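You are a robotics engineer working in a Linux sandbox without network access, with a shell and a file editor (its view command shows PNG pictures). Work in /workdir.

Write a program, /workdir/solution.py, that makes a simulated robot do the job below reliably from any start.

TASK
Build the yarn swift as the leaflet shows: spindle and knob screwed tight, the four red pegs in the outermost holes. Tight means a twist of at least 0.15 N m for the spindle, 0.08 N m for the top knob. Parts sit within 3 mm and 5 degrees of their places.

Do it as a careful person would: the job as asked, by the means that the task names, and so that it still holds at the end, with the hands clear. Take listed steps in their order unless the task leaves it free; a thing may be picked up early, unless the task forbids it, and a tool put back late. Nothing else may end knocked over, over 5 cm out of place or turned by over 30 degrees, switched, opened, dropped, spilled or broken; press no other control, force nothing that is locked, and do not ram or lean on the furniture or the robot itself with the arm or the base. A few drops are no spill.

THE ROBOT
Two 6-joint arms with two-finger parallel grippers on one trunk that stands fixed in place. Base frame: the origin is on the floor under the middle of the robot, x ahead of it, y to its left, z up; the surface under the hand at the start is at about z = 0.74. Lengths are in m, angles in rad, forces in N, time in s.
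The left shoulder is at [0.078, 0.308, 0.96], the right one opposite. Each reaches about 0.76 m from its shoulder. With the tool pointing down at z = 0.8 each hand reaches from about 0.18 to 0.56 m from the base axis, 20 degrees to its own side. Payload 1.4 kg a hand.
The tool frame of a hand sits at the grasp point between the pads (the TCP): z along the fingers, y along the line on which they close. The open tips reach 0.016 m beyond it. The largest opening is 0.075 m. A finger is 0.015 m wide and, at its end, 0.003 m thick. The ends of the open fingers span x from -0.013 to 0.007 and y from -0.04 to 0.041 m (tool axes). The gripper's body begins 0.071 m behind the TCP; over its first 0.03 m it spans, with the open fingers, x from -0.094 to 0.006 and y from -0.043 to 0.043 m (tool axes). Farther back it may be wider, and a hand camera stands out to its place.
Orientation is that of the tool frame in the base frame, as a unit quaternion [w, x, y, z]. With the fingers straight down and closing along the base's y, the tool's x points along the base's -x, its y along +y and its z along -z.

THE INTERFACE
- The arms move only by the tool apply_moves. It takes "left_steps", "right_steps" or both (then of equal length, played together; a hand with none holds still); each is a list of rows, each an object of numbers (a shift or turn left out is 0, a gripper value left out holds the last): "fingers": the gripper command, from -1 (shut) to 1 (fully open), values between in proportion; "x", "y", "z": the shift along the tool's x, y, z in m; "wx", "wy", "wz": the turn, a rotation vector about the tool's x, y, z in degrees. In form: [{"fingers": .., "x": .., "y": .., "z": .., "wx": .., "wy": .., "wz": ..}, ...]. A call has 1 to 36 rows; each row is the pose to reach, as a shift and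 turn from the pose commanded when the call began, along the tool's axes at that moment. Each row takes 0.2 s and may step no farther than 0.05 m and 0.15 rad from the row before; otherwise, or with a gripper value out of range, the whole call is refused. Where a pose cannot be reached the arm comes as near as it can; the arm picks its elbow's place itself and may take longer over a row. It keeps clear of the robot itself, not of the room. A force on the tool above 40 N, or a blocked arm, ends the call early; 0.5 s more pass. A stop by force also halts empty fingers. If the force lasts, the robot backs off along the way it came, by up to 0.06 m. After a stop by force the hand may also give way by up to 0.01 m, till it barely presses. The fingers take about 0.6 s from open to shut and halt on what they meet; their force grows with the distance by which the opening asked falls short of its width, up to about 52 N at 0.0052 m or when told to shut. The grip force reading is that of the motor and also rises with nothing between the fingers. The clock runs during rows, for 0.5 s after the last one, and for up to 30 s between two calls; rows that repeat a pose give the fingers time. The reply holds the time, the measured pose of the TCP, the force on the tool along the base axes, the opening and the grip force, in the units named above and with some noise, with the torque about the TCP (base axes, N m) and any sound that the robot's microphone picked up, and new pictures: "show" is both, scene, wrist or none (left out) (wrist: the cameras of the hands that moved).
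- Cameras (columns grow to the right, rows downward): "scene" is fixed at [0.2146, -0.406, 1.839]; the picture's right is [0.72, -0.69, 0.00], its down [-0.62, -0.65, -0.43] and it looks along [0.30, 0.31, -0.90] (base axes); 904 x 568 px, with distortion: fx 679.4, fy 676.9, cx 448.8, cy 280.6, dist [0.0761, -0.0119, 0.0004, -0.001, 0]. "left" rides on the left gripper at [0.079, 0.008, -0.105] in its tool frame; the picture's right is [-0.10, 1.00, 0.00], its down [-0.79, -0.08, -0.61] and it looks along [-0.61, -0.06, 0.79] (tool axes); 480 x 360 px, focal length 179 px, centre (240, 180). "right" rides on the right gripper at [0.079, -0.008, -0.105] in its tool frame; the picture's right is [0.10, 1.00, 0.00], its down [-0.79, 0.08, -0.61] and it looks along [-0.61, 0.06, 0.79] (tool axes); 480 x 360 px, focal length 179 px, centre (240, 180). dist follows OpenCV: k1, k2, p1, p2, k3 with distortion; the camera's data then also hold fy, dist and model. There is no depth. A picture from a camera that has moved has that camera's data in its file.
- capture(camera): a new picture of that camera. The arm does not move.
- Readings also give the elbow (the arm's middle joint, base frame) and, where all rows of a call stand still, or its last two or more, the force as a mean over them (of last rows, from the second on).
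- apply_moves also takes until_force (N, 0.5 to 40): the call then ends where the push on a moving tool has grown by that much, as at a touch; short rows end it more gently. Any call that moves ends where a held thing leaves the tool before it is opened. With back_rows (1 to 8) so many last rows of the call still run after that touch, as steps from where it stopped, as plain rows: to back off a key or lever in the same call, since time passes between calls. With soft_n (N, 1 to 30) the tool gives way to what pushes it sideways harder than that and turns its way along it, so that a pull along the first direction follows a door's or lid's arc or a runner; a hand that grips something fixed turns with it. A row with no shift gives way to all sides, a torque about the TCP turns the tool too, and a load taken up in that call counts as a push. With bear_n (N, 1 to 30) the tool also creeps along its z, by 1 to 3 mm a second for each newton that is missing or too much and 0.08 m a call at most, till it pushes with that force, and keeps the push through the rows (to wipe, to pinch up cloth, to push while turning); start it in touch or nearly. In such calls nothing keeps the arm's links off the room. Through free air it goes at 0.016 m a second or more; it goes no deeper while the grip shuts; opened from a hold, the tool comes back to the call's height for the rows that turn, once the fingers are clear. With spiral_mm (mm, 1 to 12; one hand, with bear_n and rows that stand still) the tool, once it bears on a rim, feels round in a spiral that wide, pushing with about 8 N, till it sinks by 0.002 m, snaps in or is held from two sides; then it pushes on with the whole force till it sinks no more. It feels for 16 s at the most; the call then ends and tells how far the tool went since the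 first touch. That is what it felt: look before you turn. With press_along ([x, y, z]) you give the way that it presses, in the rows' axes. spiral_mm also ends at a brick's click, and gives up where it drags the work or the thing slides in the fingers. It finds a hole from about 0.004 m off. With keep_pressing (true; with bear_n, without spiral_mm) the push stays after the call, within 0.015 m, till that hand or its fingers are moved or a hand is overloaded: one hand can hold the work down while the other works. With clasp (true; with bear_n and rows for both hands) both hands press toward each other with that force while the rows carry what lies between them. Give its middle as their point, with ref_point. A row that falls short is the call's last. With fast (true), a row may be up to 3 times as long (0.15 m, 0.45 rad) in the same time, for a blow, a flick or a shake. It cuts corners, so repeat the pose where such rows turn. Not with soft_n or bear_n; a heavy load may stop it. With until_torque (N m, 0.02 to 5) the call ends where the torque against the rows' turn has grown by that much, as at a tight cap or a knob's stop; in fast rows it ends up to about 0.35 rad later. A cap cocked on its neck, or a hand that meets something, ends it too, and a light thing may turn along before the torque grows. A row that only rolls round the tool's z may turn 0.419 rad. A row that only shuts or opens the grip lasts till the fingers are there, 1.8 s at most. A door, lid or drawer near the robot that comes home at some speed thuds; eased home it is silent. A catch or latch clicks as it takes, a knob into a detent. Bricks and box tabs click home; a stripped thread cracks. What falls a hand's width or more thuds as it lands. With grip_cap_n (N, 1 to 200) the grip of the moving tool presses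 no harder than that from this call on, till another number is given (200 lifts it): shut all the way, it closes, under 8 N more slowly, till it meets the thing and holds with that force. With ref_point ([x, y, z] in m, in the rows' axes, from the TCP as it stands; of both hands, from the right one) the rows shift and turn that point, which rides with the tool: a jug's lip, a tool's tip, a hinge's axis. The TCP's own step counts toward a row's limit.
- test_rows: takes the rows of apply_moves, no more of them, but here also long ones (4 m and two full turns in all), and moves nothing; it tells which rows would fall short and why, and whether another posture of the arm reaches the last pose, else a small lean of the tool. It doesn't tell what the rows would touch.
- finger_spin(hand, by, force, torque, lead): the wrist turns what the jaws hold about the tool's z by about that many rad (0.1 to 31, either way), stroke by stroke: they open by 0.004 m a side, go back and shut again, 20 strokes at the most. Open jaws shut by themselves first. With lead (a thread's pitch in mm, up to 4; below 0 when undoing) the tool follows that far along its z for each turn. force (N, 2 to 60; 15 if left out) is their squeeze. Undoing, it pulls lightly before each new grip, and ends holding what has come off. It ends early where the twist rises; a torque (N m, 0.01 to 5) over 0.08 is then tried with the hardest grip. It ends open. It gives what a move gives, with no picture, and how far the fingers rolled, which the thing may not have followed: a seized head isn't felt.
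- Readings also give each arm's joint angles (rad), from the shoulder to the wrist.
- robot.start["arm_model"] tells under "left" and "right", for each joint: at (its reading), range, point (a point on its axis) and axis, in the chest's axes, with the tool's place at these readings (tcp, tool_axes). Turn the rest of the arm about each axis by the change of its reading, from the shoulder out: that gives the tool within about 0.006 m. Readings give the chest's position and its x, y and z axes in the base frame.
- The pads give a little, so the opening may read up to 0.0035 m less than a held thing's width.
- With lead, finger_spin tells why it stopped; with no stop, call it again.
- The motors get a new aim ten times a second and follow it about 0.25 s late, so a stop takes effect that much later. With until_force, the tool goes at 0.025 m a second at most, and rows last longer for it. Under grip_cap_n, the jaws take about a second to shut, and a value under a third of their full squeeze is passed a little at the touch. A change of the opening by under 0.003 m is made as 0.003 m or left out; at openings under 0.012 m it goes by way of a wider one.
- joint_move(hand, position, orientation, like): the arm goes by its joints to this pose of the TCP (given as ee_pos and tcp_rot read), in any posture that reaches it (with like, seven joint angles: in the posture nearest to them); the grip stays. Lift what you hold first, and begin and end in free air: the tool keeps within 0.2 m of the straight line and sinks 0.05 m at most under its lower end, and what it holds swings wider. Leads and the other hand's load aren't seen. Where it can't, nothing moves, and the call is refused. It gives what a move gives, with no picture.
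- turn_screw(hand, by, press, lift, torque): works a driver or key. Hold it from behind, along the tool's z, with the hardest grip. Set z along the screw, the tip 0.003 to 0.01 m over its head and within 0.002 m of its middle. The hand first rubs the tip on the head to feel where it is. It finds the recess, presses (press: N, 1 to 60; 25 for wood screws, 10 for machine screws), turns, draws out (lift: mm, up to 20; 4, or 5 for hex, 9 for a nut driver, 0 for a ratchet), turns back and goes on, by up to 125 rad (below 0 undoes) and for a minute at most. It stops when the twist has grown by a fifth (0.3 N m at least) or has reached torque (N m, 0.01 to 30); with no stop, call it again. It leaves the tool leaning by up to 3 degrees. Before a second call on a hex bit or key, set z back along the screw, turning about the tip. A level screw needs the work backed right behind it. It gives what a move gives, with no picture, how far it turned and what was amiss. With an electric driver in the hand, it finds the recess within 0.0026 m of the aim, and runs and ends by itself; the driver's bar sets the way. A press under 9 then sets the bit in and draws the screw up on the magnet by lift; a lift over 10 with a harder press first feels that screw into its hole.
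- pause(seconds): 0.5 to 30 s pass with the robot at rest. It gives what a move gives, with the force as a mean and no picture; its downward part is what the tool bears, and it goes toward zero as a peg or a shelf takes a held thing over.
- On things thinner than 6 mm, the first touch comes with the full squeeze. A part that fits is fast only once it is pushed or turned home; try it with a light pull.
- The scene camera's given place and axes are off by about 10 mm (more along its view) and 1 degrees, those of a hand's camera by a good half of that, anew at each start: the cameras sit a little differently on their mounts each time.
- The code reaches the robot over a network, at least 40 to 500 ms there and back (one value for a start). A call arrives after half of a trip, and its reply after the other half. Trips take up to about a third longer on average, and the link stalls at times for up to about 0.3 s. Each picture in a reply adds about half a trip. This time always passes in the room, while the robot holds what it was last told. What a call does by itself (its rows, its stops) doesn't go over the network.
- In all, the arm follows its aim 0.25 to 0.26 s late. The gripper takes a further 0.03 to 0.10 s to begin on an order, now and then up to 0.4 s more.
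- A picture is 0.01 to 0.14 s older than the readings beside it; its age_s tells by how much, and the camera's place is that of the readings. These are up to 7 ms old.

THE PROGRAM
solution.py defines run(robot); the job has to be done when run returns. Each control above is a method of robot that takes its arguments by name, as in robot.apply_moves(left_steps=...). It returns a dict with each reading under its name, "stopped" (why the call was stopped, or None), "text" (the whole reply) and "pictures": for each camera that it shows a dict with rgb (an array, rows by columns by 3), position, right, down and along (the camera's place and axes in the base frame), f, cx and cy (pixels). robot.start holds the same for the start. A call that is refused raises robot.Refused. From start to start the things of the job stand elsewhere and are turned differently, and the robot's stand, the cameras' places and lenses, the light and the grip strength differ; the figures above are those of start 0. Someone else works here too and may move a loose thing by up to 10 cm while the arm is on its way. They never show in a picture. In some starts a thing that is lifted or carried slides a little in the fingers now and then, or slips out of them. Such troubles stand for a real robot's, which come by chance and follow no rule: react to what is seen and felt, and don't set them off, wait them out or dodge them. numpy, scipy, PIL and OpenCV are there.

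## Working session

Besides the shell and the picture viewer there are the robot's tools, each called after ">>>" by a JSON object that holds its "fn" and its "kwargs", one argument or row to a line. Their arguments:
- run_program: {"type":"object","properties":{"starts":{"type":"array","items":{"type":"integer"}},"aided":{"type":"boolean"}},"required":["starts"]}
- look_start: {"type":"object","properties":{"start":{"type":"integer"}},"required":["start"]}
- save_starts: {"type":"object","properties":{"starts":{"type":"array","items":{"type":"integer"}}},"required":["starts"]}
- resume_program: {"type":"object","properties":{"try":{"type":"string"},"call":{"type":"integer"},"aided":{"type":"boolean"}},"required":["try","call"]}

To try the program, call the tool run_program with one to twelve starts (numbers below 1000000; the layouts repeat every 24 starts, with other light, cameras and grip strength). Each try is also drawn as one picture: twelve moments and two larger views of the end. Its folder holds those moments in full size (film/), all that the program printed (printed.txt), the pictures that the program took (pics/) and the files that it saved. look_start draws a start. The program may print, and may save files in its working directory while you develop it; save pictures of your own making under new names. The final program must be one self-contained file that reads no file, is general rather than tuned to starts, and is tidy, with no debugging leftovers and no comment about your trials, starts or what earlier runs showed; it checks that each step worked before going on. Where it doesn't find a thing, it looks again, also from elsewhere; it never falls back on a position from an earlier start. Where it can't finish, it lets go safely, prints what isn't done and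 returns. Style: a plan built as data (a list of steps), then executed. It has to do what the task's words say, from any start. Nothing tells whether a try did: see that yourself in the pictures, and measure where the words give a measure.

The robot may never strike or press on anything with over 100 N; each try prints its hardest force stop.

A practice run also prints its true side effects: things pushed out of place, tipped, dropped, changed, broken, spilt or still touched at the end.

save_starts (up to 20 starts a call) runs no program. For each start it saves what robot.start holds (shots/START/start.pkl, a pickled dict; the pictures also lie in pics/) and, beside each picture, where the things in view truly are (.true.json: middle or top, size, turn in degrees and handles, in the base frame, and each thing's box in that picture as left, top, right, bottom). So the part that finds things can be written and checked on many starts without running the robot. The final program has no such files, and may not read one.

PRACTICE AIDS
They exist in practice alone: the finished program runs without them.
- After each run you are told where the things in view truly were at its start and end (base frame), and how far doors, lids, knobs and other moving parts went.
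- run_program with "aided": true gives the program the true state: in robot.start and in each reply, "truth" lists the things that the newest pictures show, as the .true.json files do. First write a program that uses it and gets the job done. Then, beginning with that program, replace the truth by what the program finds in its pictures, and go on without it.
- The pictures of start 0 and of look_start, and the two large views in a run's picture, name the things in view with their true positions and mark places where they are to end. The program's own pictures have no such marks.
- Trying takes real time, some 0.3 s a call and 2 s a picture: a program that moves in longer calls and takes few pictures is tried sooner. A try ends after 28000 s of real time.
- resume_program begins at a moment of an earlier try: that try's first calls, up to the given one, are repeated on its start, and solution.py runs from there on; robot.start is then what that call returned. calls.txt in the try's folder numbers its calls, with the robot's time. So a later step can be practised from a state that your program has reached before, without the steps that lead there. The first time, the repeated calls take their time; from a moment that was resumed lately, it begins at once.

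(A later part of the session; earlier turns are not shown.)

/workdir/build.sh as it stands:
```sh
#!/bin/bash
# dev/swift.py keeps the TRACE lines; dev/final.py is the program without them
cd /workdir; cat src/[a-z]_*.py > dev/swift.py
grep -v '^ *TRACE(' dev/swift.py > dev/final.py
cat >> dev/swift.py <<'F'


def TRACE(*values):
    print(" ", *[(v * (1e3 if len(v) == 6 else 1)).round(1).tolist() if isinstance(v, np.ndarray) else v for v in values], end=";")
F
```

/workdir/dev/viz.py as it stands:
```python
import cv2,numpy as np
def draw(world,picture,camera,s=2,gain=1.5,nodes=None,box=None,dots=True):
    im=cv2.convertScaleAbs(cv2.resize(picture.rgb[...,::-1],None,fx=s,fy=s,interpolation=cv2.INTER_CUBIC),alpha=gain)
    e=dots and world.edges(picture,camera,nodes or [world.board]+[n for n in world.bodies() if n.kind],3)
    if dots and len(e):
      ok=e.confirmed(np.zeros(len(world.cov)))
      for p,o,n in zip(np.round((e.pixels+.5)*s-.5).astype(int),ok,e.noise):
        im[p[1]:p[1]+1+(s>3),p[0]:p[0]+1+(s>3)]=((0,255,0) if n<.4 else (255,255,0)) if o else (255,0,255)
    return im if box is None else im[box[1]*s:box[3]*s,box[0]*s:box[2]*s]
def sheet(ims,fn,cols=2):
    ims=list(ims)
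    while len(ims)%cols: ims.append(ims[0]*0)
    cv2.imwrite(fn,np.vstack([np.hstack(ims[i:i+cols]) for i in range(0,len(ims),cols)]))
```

```bash
cd /workdir && cat src/h_steps.py dev/harness.py dev/show.py dev/tl.py
```

```text
# ---------------------------------------------------------------------------------------------
# The steps
# ---------------------------------------------------------------------------------------------

PITCH, THREAD = 1 * MM, 6 * MM


class Workshop(Handling):
    """The kinds of step that the plan is made of. Each may be begun again after some trouble."""

    def __init__(self, robot):
        super().__init__(robot)
        self.joints, self.turned = {}, dict.fromkeys(self.parts, 0.0)

    def fit(self, part, base, seat, hover, near=1.5 * MM):
        """Puts a part on its seat."""
        joint = Joint(self.parts[part], self.parts[base], seat, hover, near)
        self.bring(joint)
        self.joints[part] = joint

    def mount(self, part, base, height, hover):
        """Puts an arm on the spindle, lengthwise on the board, where it has most room."""
        self.fit(part, base, flat(z=height, yaw=np.pi / 2 - yaw_of(self.parts[base].world())), hover)

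    def peg(self, part):
        """Puts a peg into the free outermost hole that is farthest from the peg block."""
        taken = [(joint.base.name, joint.seat[0, 3]) for joint in self.joints.values()]
        holes = [hole for hole in product(ARMS, (OUTER_HOLE, -OUTER_HOLE)) if hole not in taken]
        arm, x = max(holes, key=lambda hole: np.linalg.norm(self.parts[hole[0]].world() @ flat(hole[1])[:, 3] - PEG_SEATS[0][:, 3]))
        self.fit(part, arm, flat(x, 0, 4 * MM), 0.0165)

    def jiggle(self, part):
        """Pushes a thin part to and fro with the open fingers till it drops off the shoulder that it hangs on."""
        joint = replace(self.joints[part], near=1.2 * MM)
        grip = joint.part.kind.grip
        hand, holds = longest_stroke(self.hands, grip, joint.goal(), Terrain(self.world, 0.003, [joint.base]))
        for share in (0.5, 0.15, 0.85) * 3:
            hold = joint.goal() @ holds[int(share * len(holds))]
            self.travel(hand, within_reach(hand, raised(hold, 0.025)), grip.opening)
            if self.seated(hand, joint):
                return
            hand.land(hold)
            sweep = (PLAY / 2 + 4 * MM) * np.sin(np.linspace(0, 4 * np.pi, 33)[1:])
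            hand.follow(hand.angles(np.array([hold @ flat(y=y) for y in sweep])), 0)
        raise Trouble(f"the {part} does not drop home")

    def screw(self, part, grip, torque, press):
        """Turns a part clockwise, stroke by stroke, till its resistance has grown by torque.

        Near the end of the thread it goes in small steps and presses down, so that the feet do not turn along.
        """
        joint, world = replace(self.joints[part], near=2.5 * MM), self.world
        node, base = joint.part, joint.base
        hand, holds = longest_stroke(self.hands, grip, node.world(), Terrain(world, 0.003, [node]))
        at = middle = len(holds) // 2
        self.reach(hand, node, holds[middle], grip)
        readings, tight = [], False
        for stroke in range(30):
            hand.land(node.world() @ holds[0], node.world() @ holds[at:0:-2], fast=True)
            self.shut(hand, node, holds[0], grip)
            axis, at = node.world(), 0
            while at < len(holds) - 1 and not tight:
                free = int((THREAD / PITCH * 2 * np.pi - 60 * DEG - self.turned[part]) / STROKE_STEP)
                steps = holds[at + 1:at + 1 + max(free, 1)]
                at += len(steps)
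                self.turned[part] += len(steps) * STROKE_STEP
                hand.follow(hand.angles(axis @ steps), hand.bias(axis[:3, 3], -(4 if free > 0 else press) * UP))
                readings.append(hand.wrench[5])
                rises = np.array(readings[-3:]) - min(np.median(readings), 0.1)
                tight = rises[-1] > torque or rises.min() > 0.8 * torque
                TRACE("%.0f:%.2f" % (self.turned[part] / DEG, hand.wrench[5]))
            node.pose = node.pose @ flat(z=max(THREAD - PITCH * self.turned[part] / (2 * np.pi), 0) - joint.misfit()[2])
            hand.relax()
            hand.grip(grip.opening)
            if tight or stroke % 4 == 3:
                world.loosen(base, spread(1, 1, 0, 0, 0, 6))
                world.loosen(node, spread(0, 0, 1, 0, 0, 0))
                self.sight(hand, node, base)
            if tight:
                back = holds[np.linspace(at, middle, 1 + abs(at - middle)).astype(int)]
                hand.follow(hand.angles(raised(axis @ back, 5 * MM)))
                self.withdraw(hand, node, grip)
                if self.seated(hand, joint):
                    return
                break
        raise Trouble(f"the {part} does not get tight")

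    def slide(self, leftmost):
        """Slides the swift toward where the left hand reaches all its holes, with the arms square to the board."""
        x, y, _ = apply(self.world.trunk.world(), (0.41, 0.12, 0))
        self.steer(lambda: flat(np.clip(x, -0.05, 0.015), np.clip(y, -0.05, leftmost), 0, np.pi / 2))

    def align(self):
        """Turns the arms in line with the feet."""
        self.steer(self.parts["studded foot"].world)

    def steer(self, site):
        """Moves the swift by one of its arms till the lower arm lies over the pose that site gives."""
        world, base, arms = self.world, self.parts["studded foot"], [self.parts[name] for name in ARMS]
        for _ in range(5):
            goal = turned_like(raised(site(), arms[0].pose[2, 3]), arms[0])
            miss = twist(inv(goal) @ arms[0].world())
            TRACE("steer", miss)
            if np.hypot(*miss[:2]) < 0.018 and abs(miss[5]) < 2 * DEG:
                return
            here, there = Room(world), Room(world, [base])
            carry, arm = min(((Carry(Holds(self.hands, arm.kind, arm.world(), here, 0.03),
                                     Holds(self.hands, arm.kind, goal @ inv(arms[0].world()) @ arm.world(), there, 0.03)), arm)
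                              for arm in arms), key=lambda way: way[0].strain)
            if np.isinf(carry.strain):
                break
            hand, hold, grip = carry.hand, inv(arm.world()) @ carry.take, arm.kind.grip
            self.reach(hand, arm, hold, grip)
            self.shut(hand, arm, hold, grip)
            grasp = inv(arms[0].world()) @ arm.world() @ hold
            for _ in range(3):
                moved = hand.pose @ inv(grasp)
                way, turn = (goal - moved)[:3, 3] * [1, 1, 0], yaw_of(inv(moved) @ goal)
                TRACE("drag", way * 1e3, round(turn / DEG, 1))
                if np.linalg.norm(way) > 0.012:
                    pull = hand.bias(hand.pose[:3, 3], 3 * unit(way))
                elif abs(turn) > 0.7 * DEG:
                    pull, goal = 0, frame(-way) @ goal
                else:
                    break
                count = 4 + int(max(np.linalg.norm(way) / 0.008, abs(turn) / 0.04))
                hand.follow(hand.angles(line(moved, goal, eased(count)) @ grasp), pull)
            hand.relax()
            moved = hand.pose @ inv(grasp)
            base.pose = flat(*moved[:2, 3], yaw=yaw_of(base.pose))
            arms[0].pose = arms[0].pose @ flat(yaw=yaw_of(inv(arms[0].world()) @ moved))
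            world.loosen(base, spread(3, 3, 0, 0, 0, 5))
            world.loosen(arms[0], spread(0, 0, 0, 0, 0, 5))
            self.withdraw(hand, arm, grip)
            self.sight(hand, arm, base)
        raise Trouble("the arms cannot be brought in line")

    def inspect(self):
        """Looks the finished swift over from both sides."""
        for hand in self.hands:
            if self.view(hand, self.parts["knob"].world()[:3, 3], 0.33):
                for name in PEGS:
                    self.sight(hand, self.parts[name])

    def leave(self):
        """Sets down what a hand still holds, and takes both hands clear."""
        for hand in self.hands:
            with suppress(Trouble):
                self.park(hand)


def step(text, action, **arguments):
    return text, action, arguments


PLAN = [
    step("find the parts", Workshop.survey),
    step("lay the cross foot into the studded foot", Workshop.fit,
         part="cross foot", base="studded foot", seat=flat(yaw=np.pi / 2), hover=0.025),
    step("set the spindle on the stud", Workshop.fit,
         part="spindle", base="studded foot", seat=flat(z=0.02), hover=0.015, near=7.5 * MM),
    step("screw the spindle tight", Workshop.screw, part="spindle", grip=Grip(20, 4, 11), torque=0.23, press=14),
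    step("put the collar on", Workshop.fit, part="collar", base="studded foot", seat=flat(z=0.02), hover=0.084),
    step("put the bearing ring on", Workshop.fit, part="ring", base="studded foot", seat=flat(z=0.06), hover=0.044),
    step("put the lower arm on", Workshop.mount, part="lower arm", base="studded foot", height=0.068, hover=0.036),
    step("lay the upper arm into the lower one", Workshop.fit,
         part="upper arm", base="lower arm", seat=flat(yaw=np.pi / 2), hover=0.036),
    step("slide the swift to where its arms can swing", Workshop.slide, leftmost=0.035),
    step("put the washer on", Workshop.fit, part="washer", base="studded foot", seat=flat(z=0.086), hover=0.018, near=6 * MM),
    step("see that the washer lies flat", Workshop.jiggle, part="washer"),
    step("set the knob on the spindle", Workshop.fit,
         part="knob", base="studded foot", seat=flat(z=0.09), hover=0.014, near=7.5 * MM),
    step("screw the knob tight", Workshop.screw, part="knob", grip=Grip(30, 2.5, 8), torque=0.14, press=10),
    step("slide the swift to where all its holes are in reach", Workshop.slide, leftmost=0.12),
    *[step(f"put {name} into an outermost hole", Workshop.peg, part=name) for name in PEGS],
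    step("turn the arms in line with the feet", Workshop.align),
    step("look the swift over", Workshop.inspect),
]
ATTEMPTS = 6


def carry_out(shop, text, action, arguments):
    """Does one step, again and again if need be; tells whether it is done."""
    trouble = None
    for _ in range(ATTEMPTS):
        try:
            if trouble:
                shop.recover(trouble)
            action(shop, **arguments)
            return True
        except Trouble as error:
            trouble = error
            print(f"{text}: {trouble}")
    return False


def run(robot):
    shop = Workshop(robot)
    remaining = list(PLAN)
    while remaining and carry_out(shop, *remaining[0]):
        remaining.pop(0)
    shop.leave()
    print("Not done: " + "; ".join(text for text, _, _ in remaining) if remaining else "The yarn swift is built.")
import pickle,time,sys,os,cv2
import numpy as np
import swift
from viz import draw
np.set_printoptions(precision=2,suppress=True,linewidth=200)
class Logged:
    """robot wrapper that records each call"""
    def __init__(s,robot,n0=0):
        s.robot=robot;s.start=robot.start;s.Refused=robot.Refused;s.log=[];s.n=n0;s.last=robot.start;s.things=[]
        s.note(robot.start)
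    def note(s,r):
        if r.get('truth'): s.things=r['truth']
    def __getattr__(s,name):
        if name.startswith('__'): raise AttributeError(name)
        f=getattr(s.robot,name)
        def call(**kw):
            r=f(**kw);s.n+=1;s.log.append((s.n,name,kw,{k:v for k,v in r.items() if k!='pictures'}));s.note(r)
            if name!='capture':
                s.last=r
                ex=[l for l in r['text'].split('\n') if l and not (':' in l and l.split(':')[0] in r)]
                if ex or r['stopped']: print(f'   [{s.n}]',(r['stopped'] or '').split(': ',1)[-1].replace('; the commanded pose is now the measured one',''),*ex)
            return r
        return call
    def save(s): pickle.dump(s.log,open('log.pkl','wb'))
SHAPES={**{k:v.shape for k,v in swift.KINDS.items()},**{k:v[1] for k,v in swift.HOLDERS.items()},'board':swift.BOARD,'table':swift.TABLE_TOP,'palm':swift.PALM,'cam':swift.CAMERA,'f1':swift.FINGERS[1],'f-1':swift.FINGERS[-1]}
class P(pickle.Pickler):
    def persistent_id(s,o):
        if isinstance(o,Logged): return ('robot','')
        if isinstance(o,swift.Shape): return ('shape',next(k for k,v in SHAPES.items() if v is o))
        if isinstance(o,swift.Kind): return ('kind',next(k for k,v in swift.KINDS.items() if v is o))
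        if isinstance(o,swift.Picture): return ('pic',dict(rgb=cv2.imencode('.png',o.rgb.astype(np.uint8))[1].tobytes(),f=o.focal,cx=o.centre[0]+.5,cy=o.centre[1]+.5))
def dump(o,fn):
    with open(fn,'wb') as f: P(f).dump(o)
def load(fn,robot=None):
    class U(pickle.Unpickler):
        def persistent_load(s,p):
            k,v=p
            if k=='pic': return swift.Picture(dict(v,rgb=cv2.imdecode(np.frombuffer(v['rgb'],np.uint8),1)))
            return robot if k=='robot' else SHAPES[v] if k=='shape' else swift.KINDS[v]
    return U(open(fn,'rb')).load()
def snap(b,extra=None):
    r=b.hands[0].robot;os.makedirs('snap',exist_ok=True);dump((b,extra),f'snap/{r.n}.pkl');return r.n
def resume(robot,run,n):
    r=Logged(robot,n);b,extra=load(f'/workdir/runs/{run}/snap/{n}.pkl',r);return r,b,extra
def watch(verbose=False):
    """save the state before each observation, for offline replay"""
    orig=swift.World.observe;os.makedirs('obs',exist_ok=True)
    def observe(W,pic,cam,focus=()):
        n=ROBOT[0].n;dump((W,pic,cam,focus),f'obs/{n:04d}.pkl')
        before=cam.parent.world();seen=orig(W,pic,cam,focus)
        tot=sum(v.count for v in seen.values()) or 1
        if verbose: print(f'   look[{n}] all {sum(v.count*v.share for v in seen.values())/tot:.2f} tool',(swift.twist(swift.inv(before)@cam.parent.world())*1e3).round(1),*[f'{k.name} {v.count} {v.share:.2f}'+' STRAYED'*v.strayed for k,v in seen.items() if k in focus or v.strayed])
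        return seen
    swift.World.observe=observe
ROBOT=[None];swift.Node.steady=False;swift.Node.play=None
NAMES={'collar':'wooden collar','ring':'bearing ring','washer':'brass washer','knob':'top knob'}
def errors(b,names=None):
    """estimate minus truth, board frame, mm"""
    import swift as S
    r=b.hands[0].robot;T=getattr(r,'seen',{})
    if 'work board' not in T: return ''
    t=T['work board'][0];B=S.flat(*t['centre'][:2],.748,(t['yaw']+90)*S.DEG);out=[]
    for k,p in b.parts.items():
        if not p.known or names and k not in names: continue
        c=(p.shape.cloud.min(0)+p.shape.cloud.max(0))/2;c=S.apply(p.world(),c)
        L=T.get('skein peg' if k.startswith('peg') else NAMES.get(k,k))
        if L:
            e=min((c-S.apply(S.inv(B),t['centre']) for t in L),key=np.linalg.norm)*1e3;out.append(f'{k[:5]} {e.round().astype(int).tolist()}')
    return ' '.join(out)
def _note(s,r):
    if r.get('truth'):
        tr=r['truth'];tr=tr['things'] if isinstance(tr,dict) else tr
        s.things=tr;d={}
        for t in tr: d.setdefault(t['name'],[]).append(t)
        s.__dict__.setdefault('seen',{}).update(d)
Logged.note=_note
def truth_of(b,name):
    L=b.hands[0].robot.__dict__.get('seen',{}).get('skein peg' if name.startswith('peg') else NAMES.get(name,name),[])
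    return [([round(c*1e3) for c in t['centre']],t['yaw'],t['tilt']) for t in L if not name.startswith('peg') or t['centre'][2]>.8 or t['tilt']>3]
def drive(robot,run=None,n=None,stop=None,first=None,verbose=False,fix=None,attempts=None):
    """runs the plan with snapshots and logs; all detail goes to trace.txt, a digest is printed"""
    import traceback,io
    out=sys.stdout;log=open('trace.txt','w',buffering=1);sys.stdout=log
    def say(*a): print(*a);print(*a,file=out)
    if run: robot,b,(k,trouble)=resume(robot,run,n)
    else: robot=Logged(robot);b=swift.Workshop(robot);k=0;trouble=None
    if first is not None: k=first
    ROBOT[0]=robot;watch(verbose);t0=time.time();digest=[]
    if fix: fix(b)
    try:
        while k<len(swift.PLAN) and k!=stop:
            text,action,args=swift.PLAN[k];ok=False
            for attempt in range(attempts or swift.ATTEMPTS):
                print(f'\n== {k} {text} @{snap(b,(k,trouble))} t={time.time()-t0:.0f}')
                try:
                    if trouble: b.recover(b_trouble(b,trouble))
                    action(b,**args);ok=True;trouble=None;break
                except swift.Trouble as e:
                    trouble=(str(e),getattr(getattr(e,'part',None),'name',None))
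                    where=[f.name for f in traceback.extract_tb(e.__traceback__)[1:]]
                    say(f'!! {k} @{robot.n} {e} in {">".join(where)}',truth_of(b,trouble[1] or args.get('part','studded foot')))
            name=args.get('part','lower arm')
            print('\n   truth',truth_of(b,name),'foot',truth_of(b,'studded foot'),errors(b,[name,'studded foot'] if k else None))
            digest.append(f'{k}@{robot.n}/{time.time()-t0:.0f}s')
            if not ok: say('GAVE UP at',text);break
            k+=1
        snap(b,(k,trouble))
        if k==len(swift.PLAN): b.leave();say('DONE')
    except Exception: say(traceback.format_exc()[-1500:])
    finally: robot.save();say(*digest);sys.stdout=out
def b_trouble(b,t): return swift.Lost(b.parts[t[1]]) if t[1] else swift.Trouble(t[0])
"""show.py run n1 n2 ... [-s scale] [-b x0,y0,x1,y1]: replays observations and draws them"""
import sys,glob; sys.path.insert(0,'/workdir/dev')
from harness import *
from swift import *
from viz import *
import argparse
a=argparse.ArgumentParser();a.add_argument('run');a.add_argument('n',nargs='+',type=int);a.add_argument('-s',type=int,default=1);a.add_argument('-b');a.add_argument('-c',type=int,default=3);a.add_argument('-raw',action='store_true');a.add_argument('-pre',action='store_true');a.add_argument('-g',type=float,default=1.5);a=a.parse_args()
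d=glob.glob(f'/workdir/runs/{a.run}*')[0];ims=[]
have=sorted(int(f[-8:-4]) for f in glob.glob(d+'/obs/*.pkl'))
for n in a.n:
    n=min(have,key=lambda k:abs(k-n));W,pic,cam,focus=load(f'{d}/obs/{n:04d}.pkl')
    if not a.pre:
        seen=W.observe(pic,cam,focus);print(n,{k.name:(v.count,round(float(v.share),2))+('S',)*v.strayed for k,v in seen.items() if v.count>25})
    box=a.b and list(map(int,a.b.split(',')))
    im=draw(W,pic,cam,a.s,a.g,nodes=[W.table] if a.raw else [W.board,*W.holders]+[k for k in W.bodies() if k.kind],box=box,dots=not a.raw).copy()
    cv2.putText(im,str(n),(4,16),0,.55,(0,255,255),1);ims.append(im)
sheet(ims,'/workdir/tmp/w.png',min(a.c,len(ims)))
"""tl.py run n0 n1 names...: truth timeline"""
import pickle,numpy as np,sys,glob
run,n0,n1,*names=sys.argv[1:]
L=pickle.load(open(glob.glob(f'/workdir/runs/{run}*/log.pkl')[0],'rb'))
for n,name,kw,r in L:
    if int(n0)<=n<=int(n1) and name!='capture':
        tr=r.get('truth') or []
        tr=tr['things'] if isinstance(tr,dict) else tr
        s='left' if 'left_steps' in kw or kw.get('hand')=='left' else 'right'
        print(n,s[0],np.round(r[s+'_force'],1),r[s+'_wrist_torque'][2],r[s+'_gripper_width'],*[f"{t['name'][:7]} {[round(c*1e3) for c in t['centre']]} {t.get('yaw')} {t.get('tilt')};" for t in tr if any(k in t['name'] for k in names) and not(t['name']=='skein peg' and t['centre'][2]<.8 and t['tilt']<3)],r['stopped'] or '')
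```

```bash
cd /workdir && for s in 27 29 32 40 45; do echo "### $s"; awk '/^== 14/{f=1} f' runs/042_start$s/trace.txt | cut -c1-420 | head -32; done | head -150
```

```text
### 27
== 14 put peg 1 into an outermost hole @370 t=797
  carry left 1.39 False;   look[371] all 0.92 tool [ 0.8 -1.2  0.6  4.2  2.4  2.1] peg 1 70 0.84
   look[372] all 0.93 tool [-0.3  0.8 -0.1  2.3  0.3  1. ] peg 1 63 0.94
   look[373] all 0.89 tool [ 0.   0.2  0.1  2.2  0.7 -0.3] peg 1 54 0.61
   look[376] all 0.92 tool [ 0.7 -0.5  0.2  1.8  1.8  0.7] peg 1 60 0.83
   look[377] all 0.90 tool [ 1.8  1.2 -0.4 -0.9  6.  -4.1] lower arm 132 0.99 peg 1 103 0.76
   look[378] all 0.84 tool [ 0.   0.2 -0.9  2.8  3.   0.4] lower arm 64 0.91 peg 1 45 0.98
   look[379] all 0.93 tool [ 0.  -0.1 -0.1 -0.2 -0.4  0.3] lower arm 131 1.00 peg 1 101 0.86
  witness [-2.2, -0.2, 28.4, 0.8, -5.8, 0.0];   look[380] all 0.93 tool [ 0.1 -0.2  0.1  0.5  0.1  1.5] lower arm 134 0.99 peg 1 103 0.80
   look[381] all 0.91 tool [-0.1 -1.  -1.2  0.7 -0.8  1. ] lower arm 135 0.99 peg 1 102 0.78
  (-1.6,0.0,16.3);  (-1.0,-0.6,15.2);  (-1.1,0.7,15.3);  (-0.3,-1.4,17.1);  (1.2,-0.1,17.7);  (-1.0,0.2,15.0);  plunge -3.8 1.0N;  plunge -10.5 1.5N;   look[393] all 0.97 tool [ 1.3  1.2 -0.2 -3.3  4.8 -2.6] lower arm 96 1.00 peg 1 111 0.96
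  left [-0.4, 0.1, 6.9, -1.6, -64.7, -0.1] 111 0.96;!! 14 @393 the peg 1 does not sit right in peg>fit>bring>place [([398, -74, 868], -139.0, 0)]

== 14 put peg 1 into an outermost hole @393 t=846
  carry right 0.73 False;   look[397] all 0.86 tool [ 0.2  0.3 -0.7 -0.7  1.2  0.1] peg 1 69 0.61 STRAYED
   look[398] all 0.90 tool [ 0.5  2.2  0.1  0.8  2.7 -2.7] peg 1 90 0.98
   look[399] all 0.89 tool [ 0.1  0.9 -0.5  0.6  0.5 -0.6] peg 1 115 0.97
   look[402] all 0.91 tool [ 0.2  0.9  0.  -0.2  1.4 -0.7] peg 1 79 0.84
   look[403] all 0.87 tool [-0.1 -1.9 -0.2 -4.2 -2.2  0.2] lower arm 152 0.85 peg 1 80 0.79
   look[404] all 0.92 tool [ 2.3  0.1 -0.9 -3.6  4.  -1.6] lower arm 102 0.84 peg 1 45 1.00
   look[405] all 0.88 tool [-0.2  0.   0.   1.3  0.5  1.2] lower arm 158 0.82 peg 1 71 0.90
  witness [1.9, 0.9, 28.6, -8.3, 9.6, 0.0];   look[406] all 0.89 tool [0.5 0.  0.  2.3 0.6 1.8] lower arm 150 0.85 peg 1 70 0.93
   look[407] all 0.88 tool [ 0.   0.6 -0.6  0.5 -1.8 -2.7] lower arm 150 0.82 peg 1 70 0.89
  (-1.3,1.0,15.9);  (1.3,0.4,15.8);  (-0.5,0.6,17.7);  (1.2,-2.0,14.6);  (-0.7,2.0,17.8);  (0.9,-0.1,15.9);  plunge -3.8 1.3N;  plunge -9.2 2.4N;   look[419] all 0.91 tool [ 0.4  1.5 -0.1 -0.4  1.9 -3.5] lower arm 145 0.81 peg 1 87 0.99
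  left [0.1, -1.0, 7.6, 40.9, -0.6, 0.0] 87 0.99;!! 14 @419 the peg 1 does not sit right in peg>fit>bring>place [([398, -74, 868], -139.0, 0)]

== 14 put peg 1 into an outermost hole @419 t=899
  carry right 0.7 False;   look[423] all 0.91 tool [ 0.5  0.4 -0.5 -0.9  0.8  0.9] peg 1 68 1.00
   look[424] all 0.91 tool [ 0.   0.9 -0.6  1.5  1.8 -3.3] peg 1 87 0.99
   look[425] all 0.89 tool [ 0.3 -0.1 -0.8 -0.8  0.6  2.6] peg 1 122 0.95
   look[428] all 0.86 tool [ 0.2  1.1  0.4 -0.2  0.9 -4.9] peg 1 95 0.73
   look[429] all 0.87 tool [-0.2 -1.3 -0.1  0.6 -1.2  3.5] lower arm 158 0.82 peg 1 88 0.74
### 29
== 14 put peg 1 into an outermost hole @496 t=1209
  carry left 1.72 False;   look[497] all 0.95 tool [ 1.6 -2.6  1.2  5.2  3.2  0.8] peg 1 85 0.91
   look[498] all 0.94 tool [ 0.5 -1.4 -0.6  2.6  0.8  3.5] peg 1 104 0.82
   look[499] all 0.86 tool [ 0.  -1.3 -0.7  0.8  2.4 -0.5] peg 1 118 0.80
   look[501] all 0.92 tool [ 0.9 -0.5  1.2  1.2  1.2  2.2] peg 1 91 0.90
   look[502] all 0.93 tool [ 0.7  1.9 -0.1 -4.8  2.2 -3.6] lower arm 124 0.99 peg 1 97 0.85
   look[503] all 0.81 tool [ 1.1 -1.4 -0.9  1.8 -1.4  0.8] lower arm 84 0.81 peg 1 52 0.98
   look[504] all 0.96 tool [-0.1  0.  -0.3 -0.4  0.4 -0.3] lower arm 124 0.99 peg 1 99 0.89
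  witness [0.9, 4.3, 29.1, 7.7, -20.3, 0.1];   look[505] all 0.94 tool [-0.1  0.6  0.2  0.9 -0.5  1.2] lower arm 135 0.99 peg 1 102 0.82
  (1.9,0.6,17.2);  (0.2,0.5,16.3);  plunge -0.9 -0.4N;  plunge -8.2 0.8N;   look[513] all 0.95 tool [ 0.4 -0.2  0.1  0.1  1.8  2.4] lower arm 79 0.97 peg 1 119 0.92
  left [-1.3, 0.2, 7.3, 9.4, -55.7, 0.3] 119 0.92;!! 14 @513 the peg 1 does not sit right in peg>fit>bring>place [([428, -90, 868], -151.0, 0)]

== 14 put peg 1 into an outermost hole @513 t=1248
  carry right 0.86 False;   look[517] all 0.83 tool [-0.5  0.3 -0.3  0.8 -2.3 -0.2] peg 1 69 0.61 STRAYED
   look[518] all 0.84 tool [-0.2  1.6 -0.5  3.8 -0.9 -3.5] peg 1 88 0.85
   look[519] all 0.90 tool [-0.4  1.2 -0.1 -1.1 -2.5 -3.4] peg 1 139 0.96 STRAYED
   look[523] all 0.85 tool [-0.1  1.1 -0.1  0.9 -0.8 -1.2] peg 1 79 0.86
   look[524] all 0.84 tool [-0.3 -0.5 -0.5  0.1 -1.5  1.6] lower arm 162 0.81 peg 1 77 0.87
   look[525] all 0.93 tool [ 2.2  1.3 -1.2 -5.   0.1 -2.7] lower arm 120 0.95 peg 1 54 0.85
   look[526] all 0.86 tool [-0.1 -0.1  0.   0.  -0.4 -0.2] lower arm 164 0.82 peg 1 72 0.88
  witness [0.7, 2.7, 24.4, -38.0, 7.9, 0.1];   look[527] all 0.87 tool [-0.2 -0.3  0.3  1.7  1.8 -0.4] lower arm 156 0.86 peg 1 73 0.82
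  (0.4,0.6,15.8);  (-0.3,1.2,17.6);  (0.3,-0.5,15.2);  (-0.2,-1.3,14.6);  (0.8,-0.9,15.5);  (-0.0,1.8,19.1);  plunge -3.2 1.0N;  plunge -9.1 3.3N;   look[539] all 0.87 tool [-0.   1.1 -0.3 -0.8 -2.  -3.7] lower arm 149 0.77 peg 1 89 1.00
  left [0.2, -1.6, 8.2, 38.0, 2.3, -0.0] 89 1.0;!! 14 @539 the peg 1 does not sit right in peg>fit>bring>place [([427, -89, 868], -152.0, 0)]

== 14 put peg 1 into an outermost hole @539 t=1302
  carry right 0.8 False;   look[543] all 0.87 tool [-0.1  1.2 -0.4  0.3 -1.5 -2.5] peg 1 62 1.00
   look[544] all 0.87 tool [-0.   0.8 -0.1  1.4  1.2 -1.5] peg 1 86 1.00
   look[545] all 0.88 tool [-0.4  0.8 -0.9  0.3 -2.4 -2.6] peg 1 118 0.92
   look[548] all 0.87 tool [ 0.2  0.9  0.5 -0.3  0.8 -2.3] peg 1 74 0.88
   look[549] all 0.84 tool [-0.2 -1.6 -0.3  0.7 -1.5  4.7] lower arm 162 0.81 peg 1 77 0.86
   look[550] all 0.92 tool [ 1.1  0.7 -1.3 -3.8  2.3 -1.5] lower arm 119 0.88 peg 1 50 0.92
   look[551] all 0.86 tool [-0.3 -0.  -0.   0.1 -0.5 -1.1] lower arm 166 0.81 peg 1 73 0.86
### 32
== 14 put peg 1 into an outermost hole @380 t=921
  carry left 1.37 False;   look[381] all 0.86 tool [ 0.8 -1.8  0.6  5.9  2.2  2.1] peg 1 78 0.87
   look[382] all 0.87 tool [-0.2 -0.8 -0.2  3.8 -0.4  2.7] peg 1 85 0.93
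   look[383] all 0.93 tool [-0.6  1.3  0.   0.5  2.1  0.3] peg 1 91 0.95
   look[386] all 0.92 tool [ 0.8 -0.9  0.4  1.7  2.2 -0.3] peg 1 75 0.91
   look[387] all 0.93 tool [ 1.5  1.4  0.1 -1.1  4.3  0. ] lower arm 139 0.99 peg 1 85 0.76
   look[388] all 0.77 tool [ 1.3 -2.3  1.   3.7  2.3 -1.3] lower arm 46 0.65 peg 1 43 0.88
   look[389] all 0.94 tool [ 0.  -0.1  0.1  0.1 -0.9  0.8] lower arm 136 0.99 peg 1 84 0.80
  witness [1.8, -0.2, 27.9, -2.9, 20.8, 0.0];   look[390] all 0.91 tool [1.  0.5 0.5 1.1 3.5 0. ] lower arm 142 1.00 peg 1 81 0.69
  (-0.8,1.1,17.4);  (0.9,-0.6,22.2);  (1.1,-0.1,16.6);  (-0.4,-0.0,17.2);  plunge -4.1 0.9N;  plunge -9.8 4.5N;   look[400] all 0.97 tool [ 0.7  0.3 -0.2 -1.5  2.6 -0.3] lower arm 109 1.00 peg 1 101 0.96
  left [-0.7, -0.3, 6.2, -16.7, -48.5, -0.4] 101 0.96;!! 14 @400 the peg 1 does not sit right in peg>fit>bring>place [([410, -72, 868], -131.0, 0)]

== 14 put peg 1 into an outermost hole @400 t=972
  carry right 0.7 False;   look[404] all 0.91 tool [-1.8 -0.5  0.1  2.6 -3.5  3.5] peg 1 62 1.00 STRAYED
   look[405] all 0.88 tool [-0.6  1.5  0.3  2.   1.3 -2.6] peg 1 88 0.99
   look[406] all 0.88 tool [-0.5 -0.3 -1.5  1.8  0.5 -2.2] peg 1 117 0.91
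   look[409] all 0.86 tool [-0.4  0.3  1.6 -0.5  0.9 -0.3] peg 1 86 0.73
   look[410] all 0.85 tool [-0.2 -1.4 -1.   1.5 -1.3  2.8] lower arm 141 0.82 peg 1 88 0.73
   look[411] all 0.95 tool [ 1.3 -0.1 -1.5 -5.6  4.4 -2.6] lower arm 105 0.98 peg 1 47 0.96
   look[412] all 0.86 tool [ 0.1  0.1  0.2 -0.2  0.8 -0.3] lower arm 142 0.83 peg 1 77 0.84
  witness [0.1, 1.3, 27.5, -2.3, 16.6, 0.0];   look[413] all 0.87 tool [ 0.1 -0.2  0.7 -3.2  0.9  1.4] lower arm 140 0.85 peg 1 75 0.80
  (-0.7,-1.0,17.2);  (0.6,-0.6,15.9);  (-0.1,1.2,15.9);  (1.0,-1.4,16.0);  (-0.5,0.8,17.1);  (0.1,-1.6,17.0);  plunge -3.5 2.6N;  plunge -10.2 2.8N;   look[425] all 0.91 tool [-0.9 -0.   0.6  2.9 -2.  -0.3] lower arm 125 0.86 peg 1 81 1.00
  left [0.2, -0.9, 7.5, 43.6, 3.2, -0.1] 81 1.0;!! 14 @425 the peg 1 does not sit right in peg>fit>bring>place [([410, -72, 868], -131.0, 0)]

== 14 put peg 1 into an outermost hole @425 t=1029
  carry right 0.66 False;   look[429] all 0.92 tool [-1.4  1.1  0.1  1.3 -3.  -3.1] peg 1 58 0.98
   look[430] all 0.88 tool [-0.4  0.9  0.5  1.  -0.3 -2.2] peg 1 76 0.97
   look[431] all 0.88 tool [-0.2 -1.3 -1.9  3.6  0.1  3.5] peg 1 110 0.90
   look[434] all 0.87 tool [-0.7  1.4  1.7 -2.   0.8 -3.3] peg 1 75 0.87
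   look[435] all 0.85 tool [-0.4 -1.8 -0.7  0.1 -2.3  4.5] lower arm 138 0.83 peg 1 75 0.88
   look[436] all 0.95 tool [ 1.3  0.3 -1.6 -5.6  3.7 -2.2] lower arm 107 0.96 peg 1 47 0.94
   look[437] all 0.86 tool [-0.2 -0.1 -0.1 -0.3  0.2 -0.6] lower arm 139 0.81 peg 1 66 0.85
### 40
== 14 put peg 1 into an outermost hole @498 t=1115
  carry left 1.25 False;   look[499] all 0.94 tool [ 0.8 -2.2  1.1  3.6  2.5  2. ] peg 1 78 0.78
   look[500] all 0.94 tool [-0.2 -1.2 -0.4 -0.5  1.1  1.7] peg 1 98 0.87
   look[501] all 0.89 tool [ 0.3 -1.  -0.5 -1.5 -0.6  2.4] peg 1 111 0.82
   look[503] all 0.94 tool [ 0.5 -0.9  0.4  2.8  3.9  1.6] peg 1 81 0.85
   look[504] all 0.93 tool [ 0.6  2.   0.1 -0.6  2.8 -4. ] lower arm 139 0.99 peg 1 87 0.82
   look[505] all 0.87 tool [-0.5 -1.3 -2.4  6.   2.  -0.2] lower arm 65 0.85 peg 1 45 0.96
   look[506] all 0.93 tool [-0.1 -0.  -0.1  0.2 -0.3  0.4] lower arm 139 1.00 peg 1 95 0.80
  witness [-0.8, 2.1, 30.5, -5.9, -15.7, -0.0];   look[507] all 0.93 tool [0.3 0.1 0.3 1.2 1.5 0.6] lower arm 143 1.00 peg 1 97 0.81
   look[508] all 0.91 tool [-0.1 -0.  -1.1 -1.6 -0.5 -2.5] lower arm 146 0.96 peg 1 87 0.74
   look[509] all 0.89 tool [ 0.2  0.1  1.2  0.8  1.4 -0.1] lower arm 146 0.99 peg 1 96 0.68
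  (-0.4,-0.4,19.4);  (-1.0,-0.2,14.6);  (-0.7,-0.4,14.1);  (0.6,0.2,18.8);  plunge -5.7 0.7N;  plunge -11.7 3.2N;   look[519] all 0.97 tool [ 0.5 -1.2  0.  -1.2  1.8  0.5] lower arm 112 1.00 peg 1 108 0.94
  left [-1.6, 0.3, 7.2, 7.6, -51.8, 0.2] 108 0.94;!! 14 @519 the peg 1 does not sit right in peg>fit>bring>place [([394, -59, 868], -142.0, 0)]

== 14 put peg 1 into an outermost hole @519 t=1168
  carry right 0.72 False;   look[523] all 0.92 tool [-0.3 -0.7 -0.4  0.1 -3.9 -1.2] peg 1 61 1.00 STRAYED
   look[524] all 0.91 tool [ 0.1  1.5 -0.1  2.  -1.  -3.7] peg 1 82 0.96
   look[525] all 0.89 tool [-0.4  0.7 -0.5  2.4 -0.7 -1. ] peg 1 112 0.88
   look[529] all 0.89 tool [ 0.4  0.4  0.6 -2.7  0.2  0.6] peg 1 65 0.86
   look[530] all 0.87 tool [-0.1 -0.2 -0.5  1.2 -1.2  0.9] lower arm 132 0.78 peg 1 69 0.87
   look[531] all 0.88 tool [ 2.3  1.  -0.  -4.6  0.6 -2.1] lower arm 141 0.92 peg 1 53 1.00
   look[532] all 0.88 tool [-0.1 -0.1 -0.   0.1  0.2 -0.1] lower arm 134 0.77 peg 1 69 0.93
  witness [0.5, 3.2, 29.7, 3.4, 12.4, -0.0];   look[533] all 0.89 tool [ 0.2 -1.5  0.3 -0.1  1.1  1.3] lower arm 126 0.81 peg 1 67 0.84
   look[534] all 0.89 tool [-0.3 -0.3  0.2  0.9 -1.4 -0.5] lower arm 129 0.78 peg 1 67 0.82
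  (0.5,2.0,19.3);  (0.7,-1.2,14.4);  (0.9,0.5,18.3);  (-0.6,0.6,16.0);  (0.5,0.6,17.2);  (-0.7,-0.3,13.6);  plunge -2.6 0.8N;  plunge -9.9 0.7N;   look[546] all 0.90 tool [-0.   1.2  0.2 -0.6 -0.5  0.2] lower arm 121 0.80 peg 1 82 0.96
  left [0.1, -1.0, 7.9, 43.7, 9.4, -0.2] 82 0.96;!! 14 @546 the peg 1 does not sit right in peg>fit>bring>place [([392, -60, 868], -142.0, 0)]

== 14 put peg 1 into an outermost hole @546 t=1232
  carry right 0.69 False;   look[550] all 0.92 tool [-0.1  0.3 -0.1  1.  -1.4 -3.8] peg 1 67 1.00
   look[551] all 0.91 tool [-0.3  0.5 -0.3  0.6 -1.2 -4. ] peg 1 84 0.98
   look[552] all 0.91 tool [-0.2  0.8 -1.  -1.   0.2 -2. ] peg 1 112 0.97
   look[555] all 0.87 tool [-0.   0.4  0.5 -0.2 -1.  -0. ] peg 1 74 0.81
### 45
== 14 put peg 1 into an outermost hole @401 t=905
  carry left 1.65 False;   look[402] all 0.95 tool [ 0.9 -1.5  1.6  9.3  1.5  5.1] peg 1 94 0.86
   look[403] all 0.95 tool [-0.1  0.6 -0.  -1.  -0.4 -1. ] peg 1 100 0.88
   look[404] all 0.90 tool [ 0.  -1.2  0.1  0.8  1.2  1.6] peg 1 134 0.87
   look[406] all 0.92 tool [ 0.7 -0.1  0.6  0.3  2.7 -0.3] peg 1 90 0.88
   look[407] all 0.96 tool [ 1.6  0.3  0.5 -6.6  4.9  4.4] lower arm 128 0.99 peg 1 94 0.88
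   look[408] all 0.84 tool [-0.3 -0.7 -0.8  3.4 -1.6  0.2] lower arm 54 0.67 peg 1 44 0.95
   look[409] all 0.96 tool [ 0.   0.2 -0.2  0.3 -0.3 -0.4] lower arm 130 0.99 peg 1 94 0.89
  witness [6.1, 2.0, 39.1, 11.9, -46.3, 0.3];   look[410] all 0.87 tool [-0.6  1.4  0.3  3.7 -2.6 -3.3] lower arm 146 0.98 peg 1 94 0.73
  (1.9,0.9,20.9);  (0.9,0.8,9.9);  (-0.9,0.1,13.0);  (-1.0,-1.3,14.7);  (-0.2,1.2,20.5);  (0.6,-0.6,18.3);  plunge -3.8 1.1N;  plunge -10.8 1.0N;   look[422] all 0.93 tool [ 1.1 -0.5  0.7 -2.8  3.5  7.3] lower arm 101 0.98 peg 1 112 0.90
  left [0.3, -0.5, 6.4, 15.4, -63.9, 0.5] 112 0.9;!! 14 @422 the peg 1 does not sit right in peg>fit>bring>place [([425, -67, 868], -151.0, 0)]

== 14 put peg 1 into an outermost hole @422 t=960
  carry right 0.93 False;   look[426] all 0.88 tool [-0.6  0.7 -0.6 -0.5 -1.9 -0.9] peg 1 72 0.93
   look[427] all 0.89 tool [-0.1  2.3 -0.4  1.   0.2 -4.1] peg 1 91 0.92
   look[428] all 0.86 tool [ 0.3  1.3 -0.8  2.1 -2.2 -1.9] peg 1 126 0.86
   look[430] all 0.87 tool [ 0.3  0.1  0.6 -3.1  1.7 -2. ] peg 1 88 0.84
```

View /workdir/start0/pics/000_scene.png

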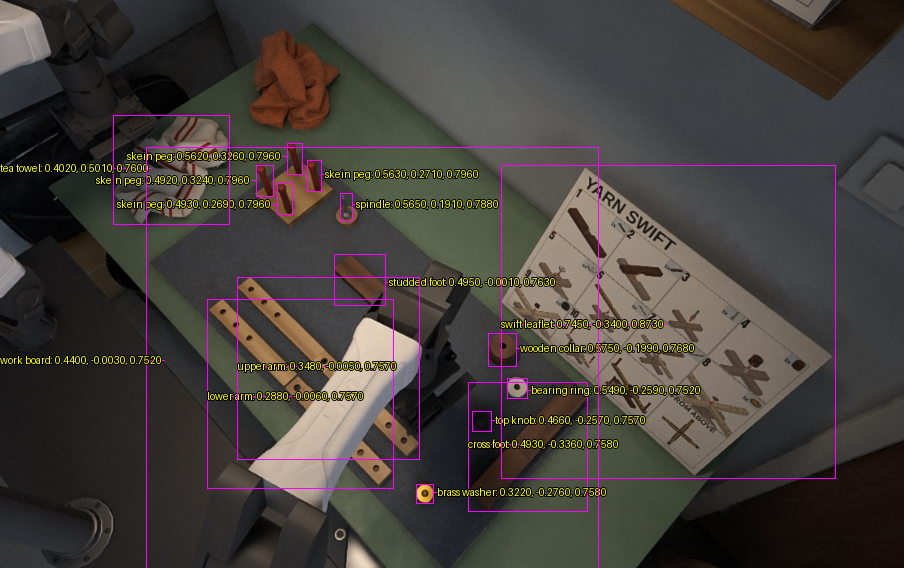

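```bash
cd /workdir && ./build.sh && python dev/show.py 042_start27 393 419 -s 3 -b 130,60,350,300 -c 2
```

```text
393 {'board': (74, 1.0), 'washer pin': (37, 0.89), 'lower arm': (96, 1.0), 'peg 1': (111, 0.97)}
419 {'board': (80, 0.97), 'peg block': (26, 0.92), 'studded foot': (31, 0.94), 'cross foot': (81, 0.99), 'lower arm': (145, 0.81), 'upper arm': (140, 0.97), 'knob': (51, 1.0), 'peg 1': (87, 0.99), 'peg 2': (26, 0.96), 'peg 3': (47, 0.7), 'peg 4': (47, 0.74)}
```

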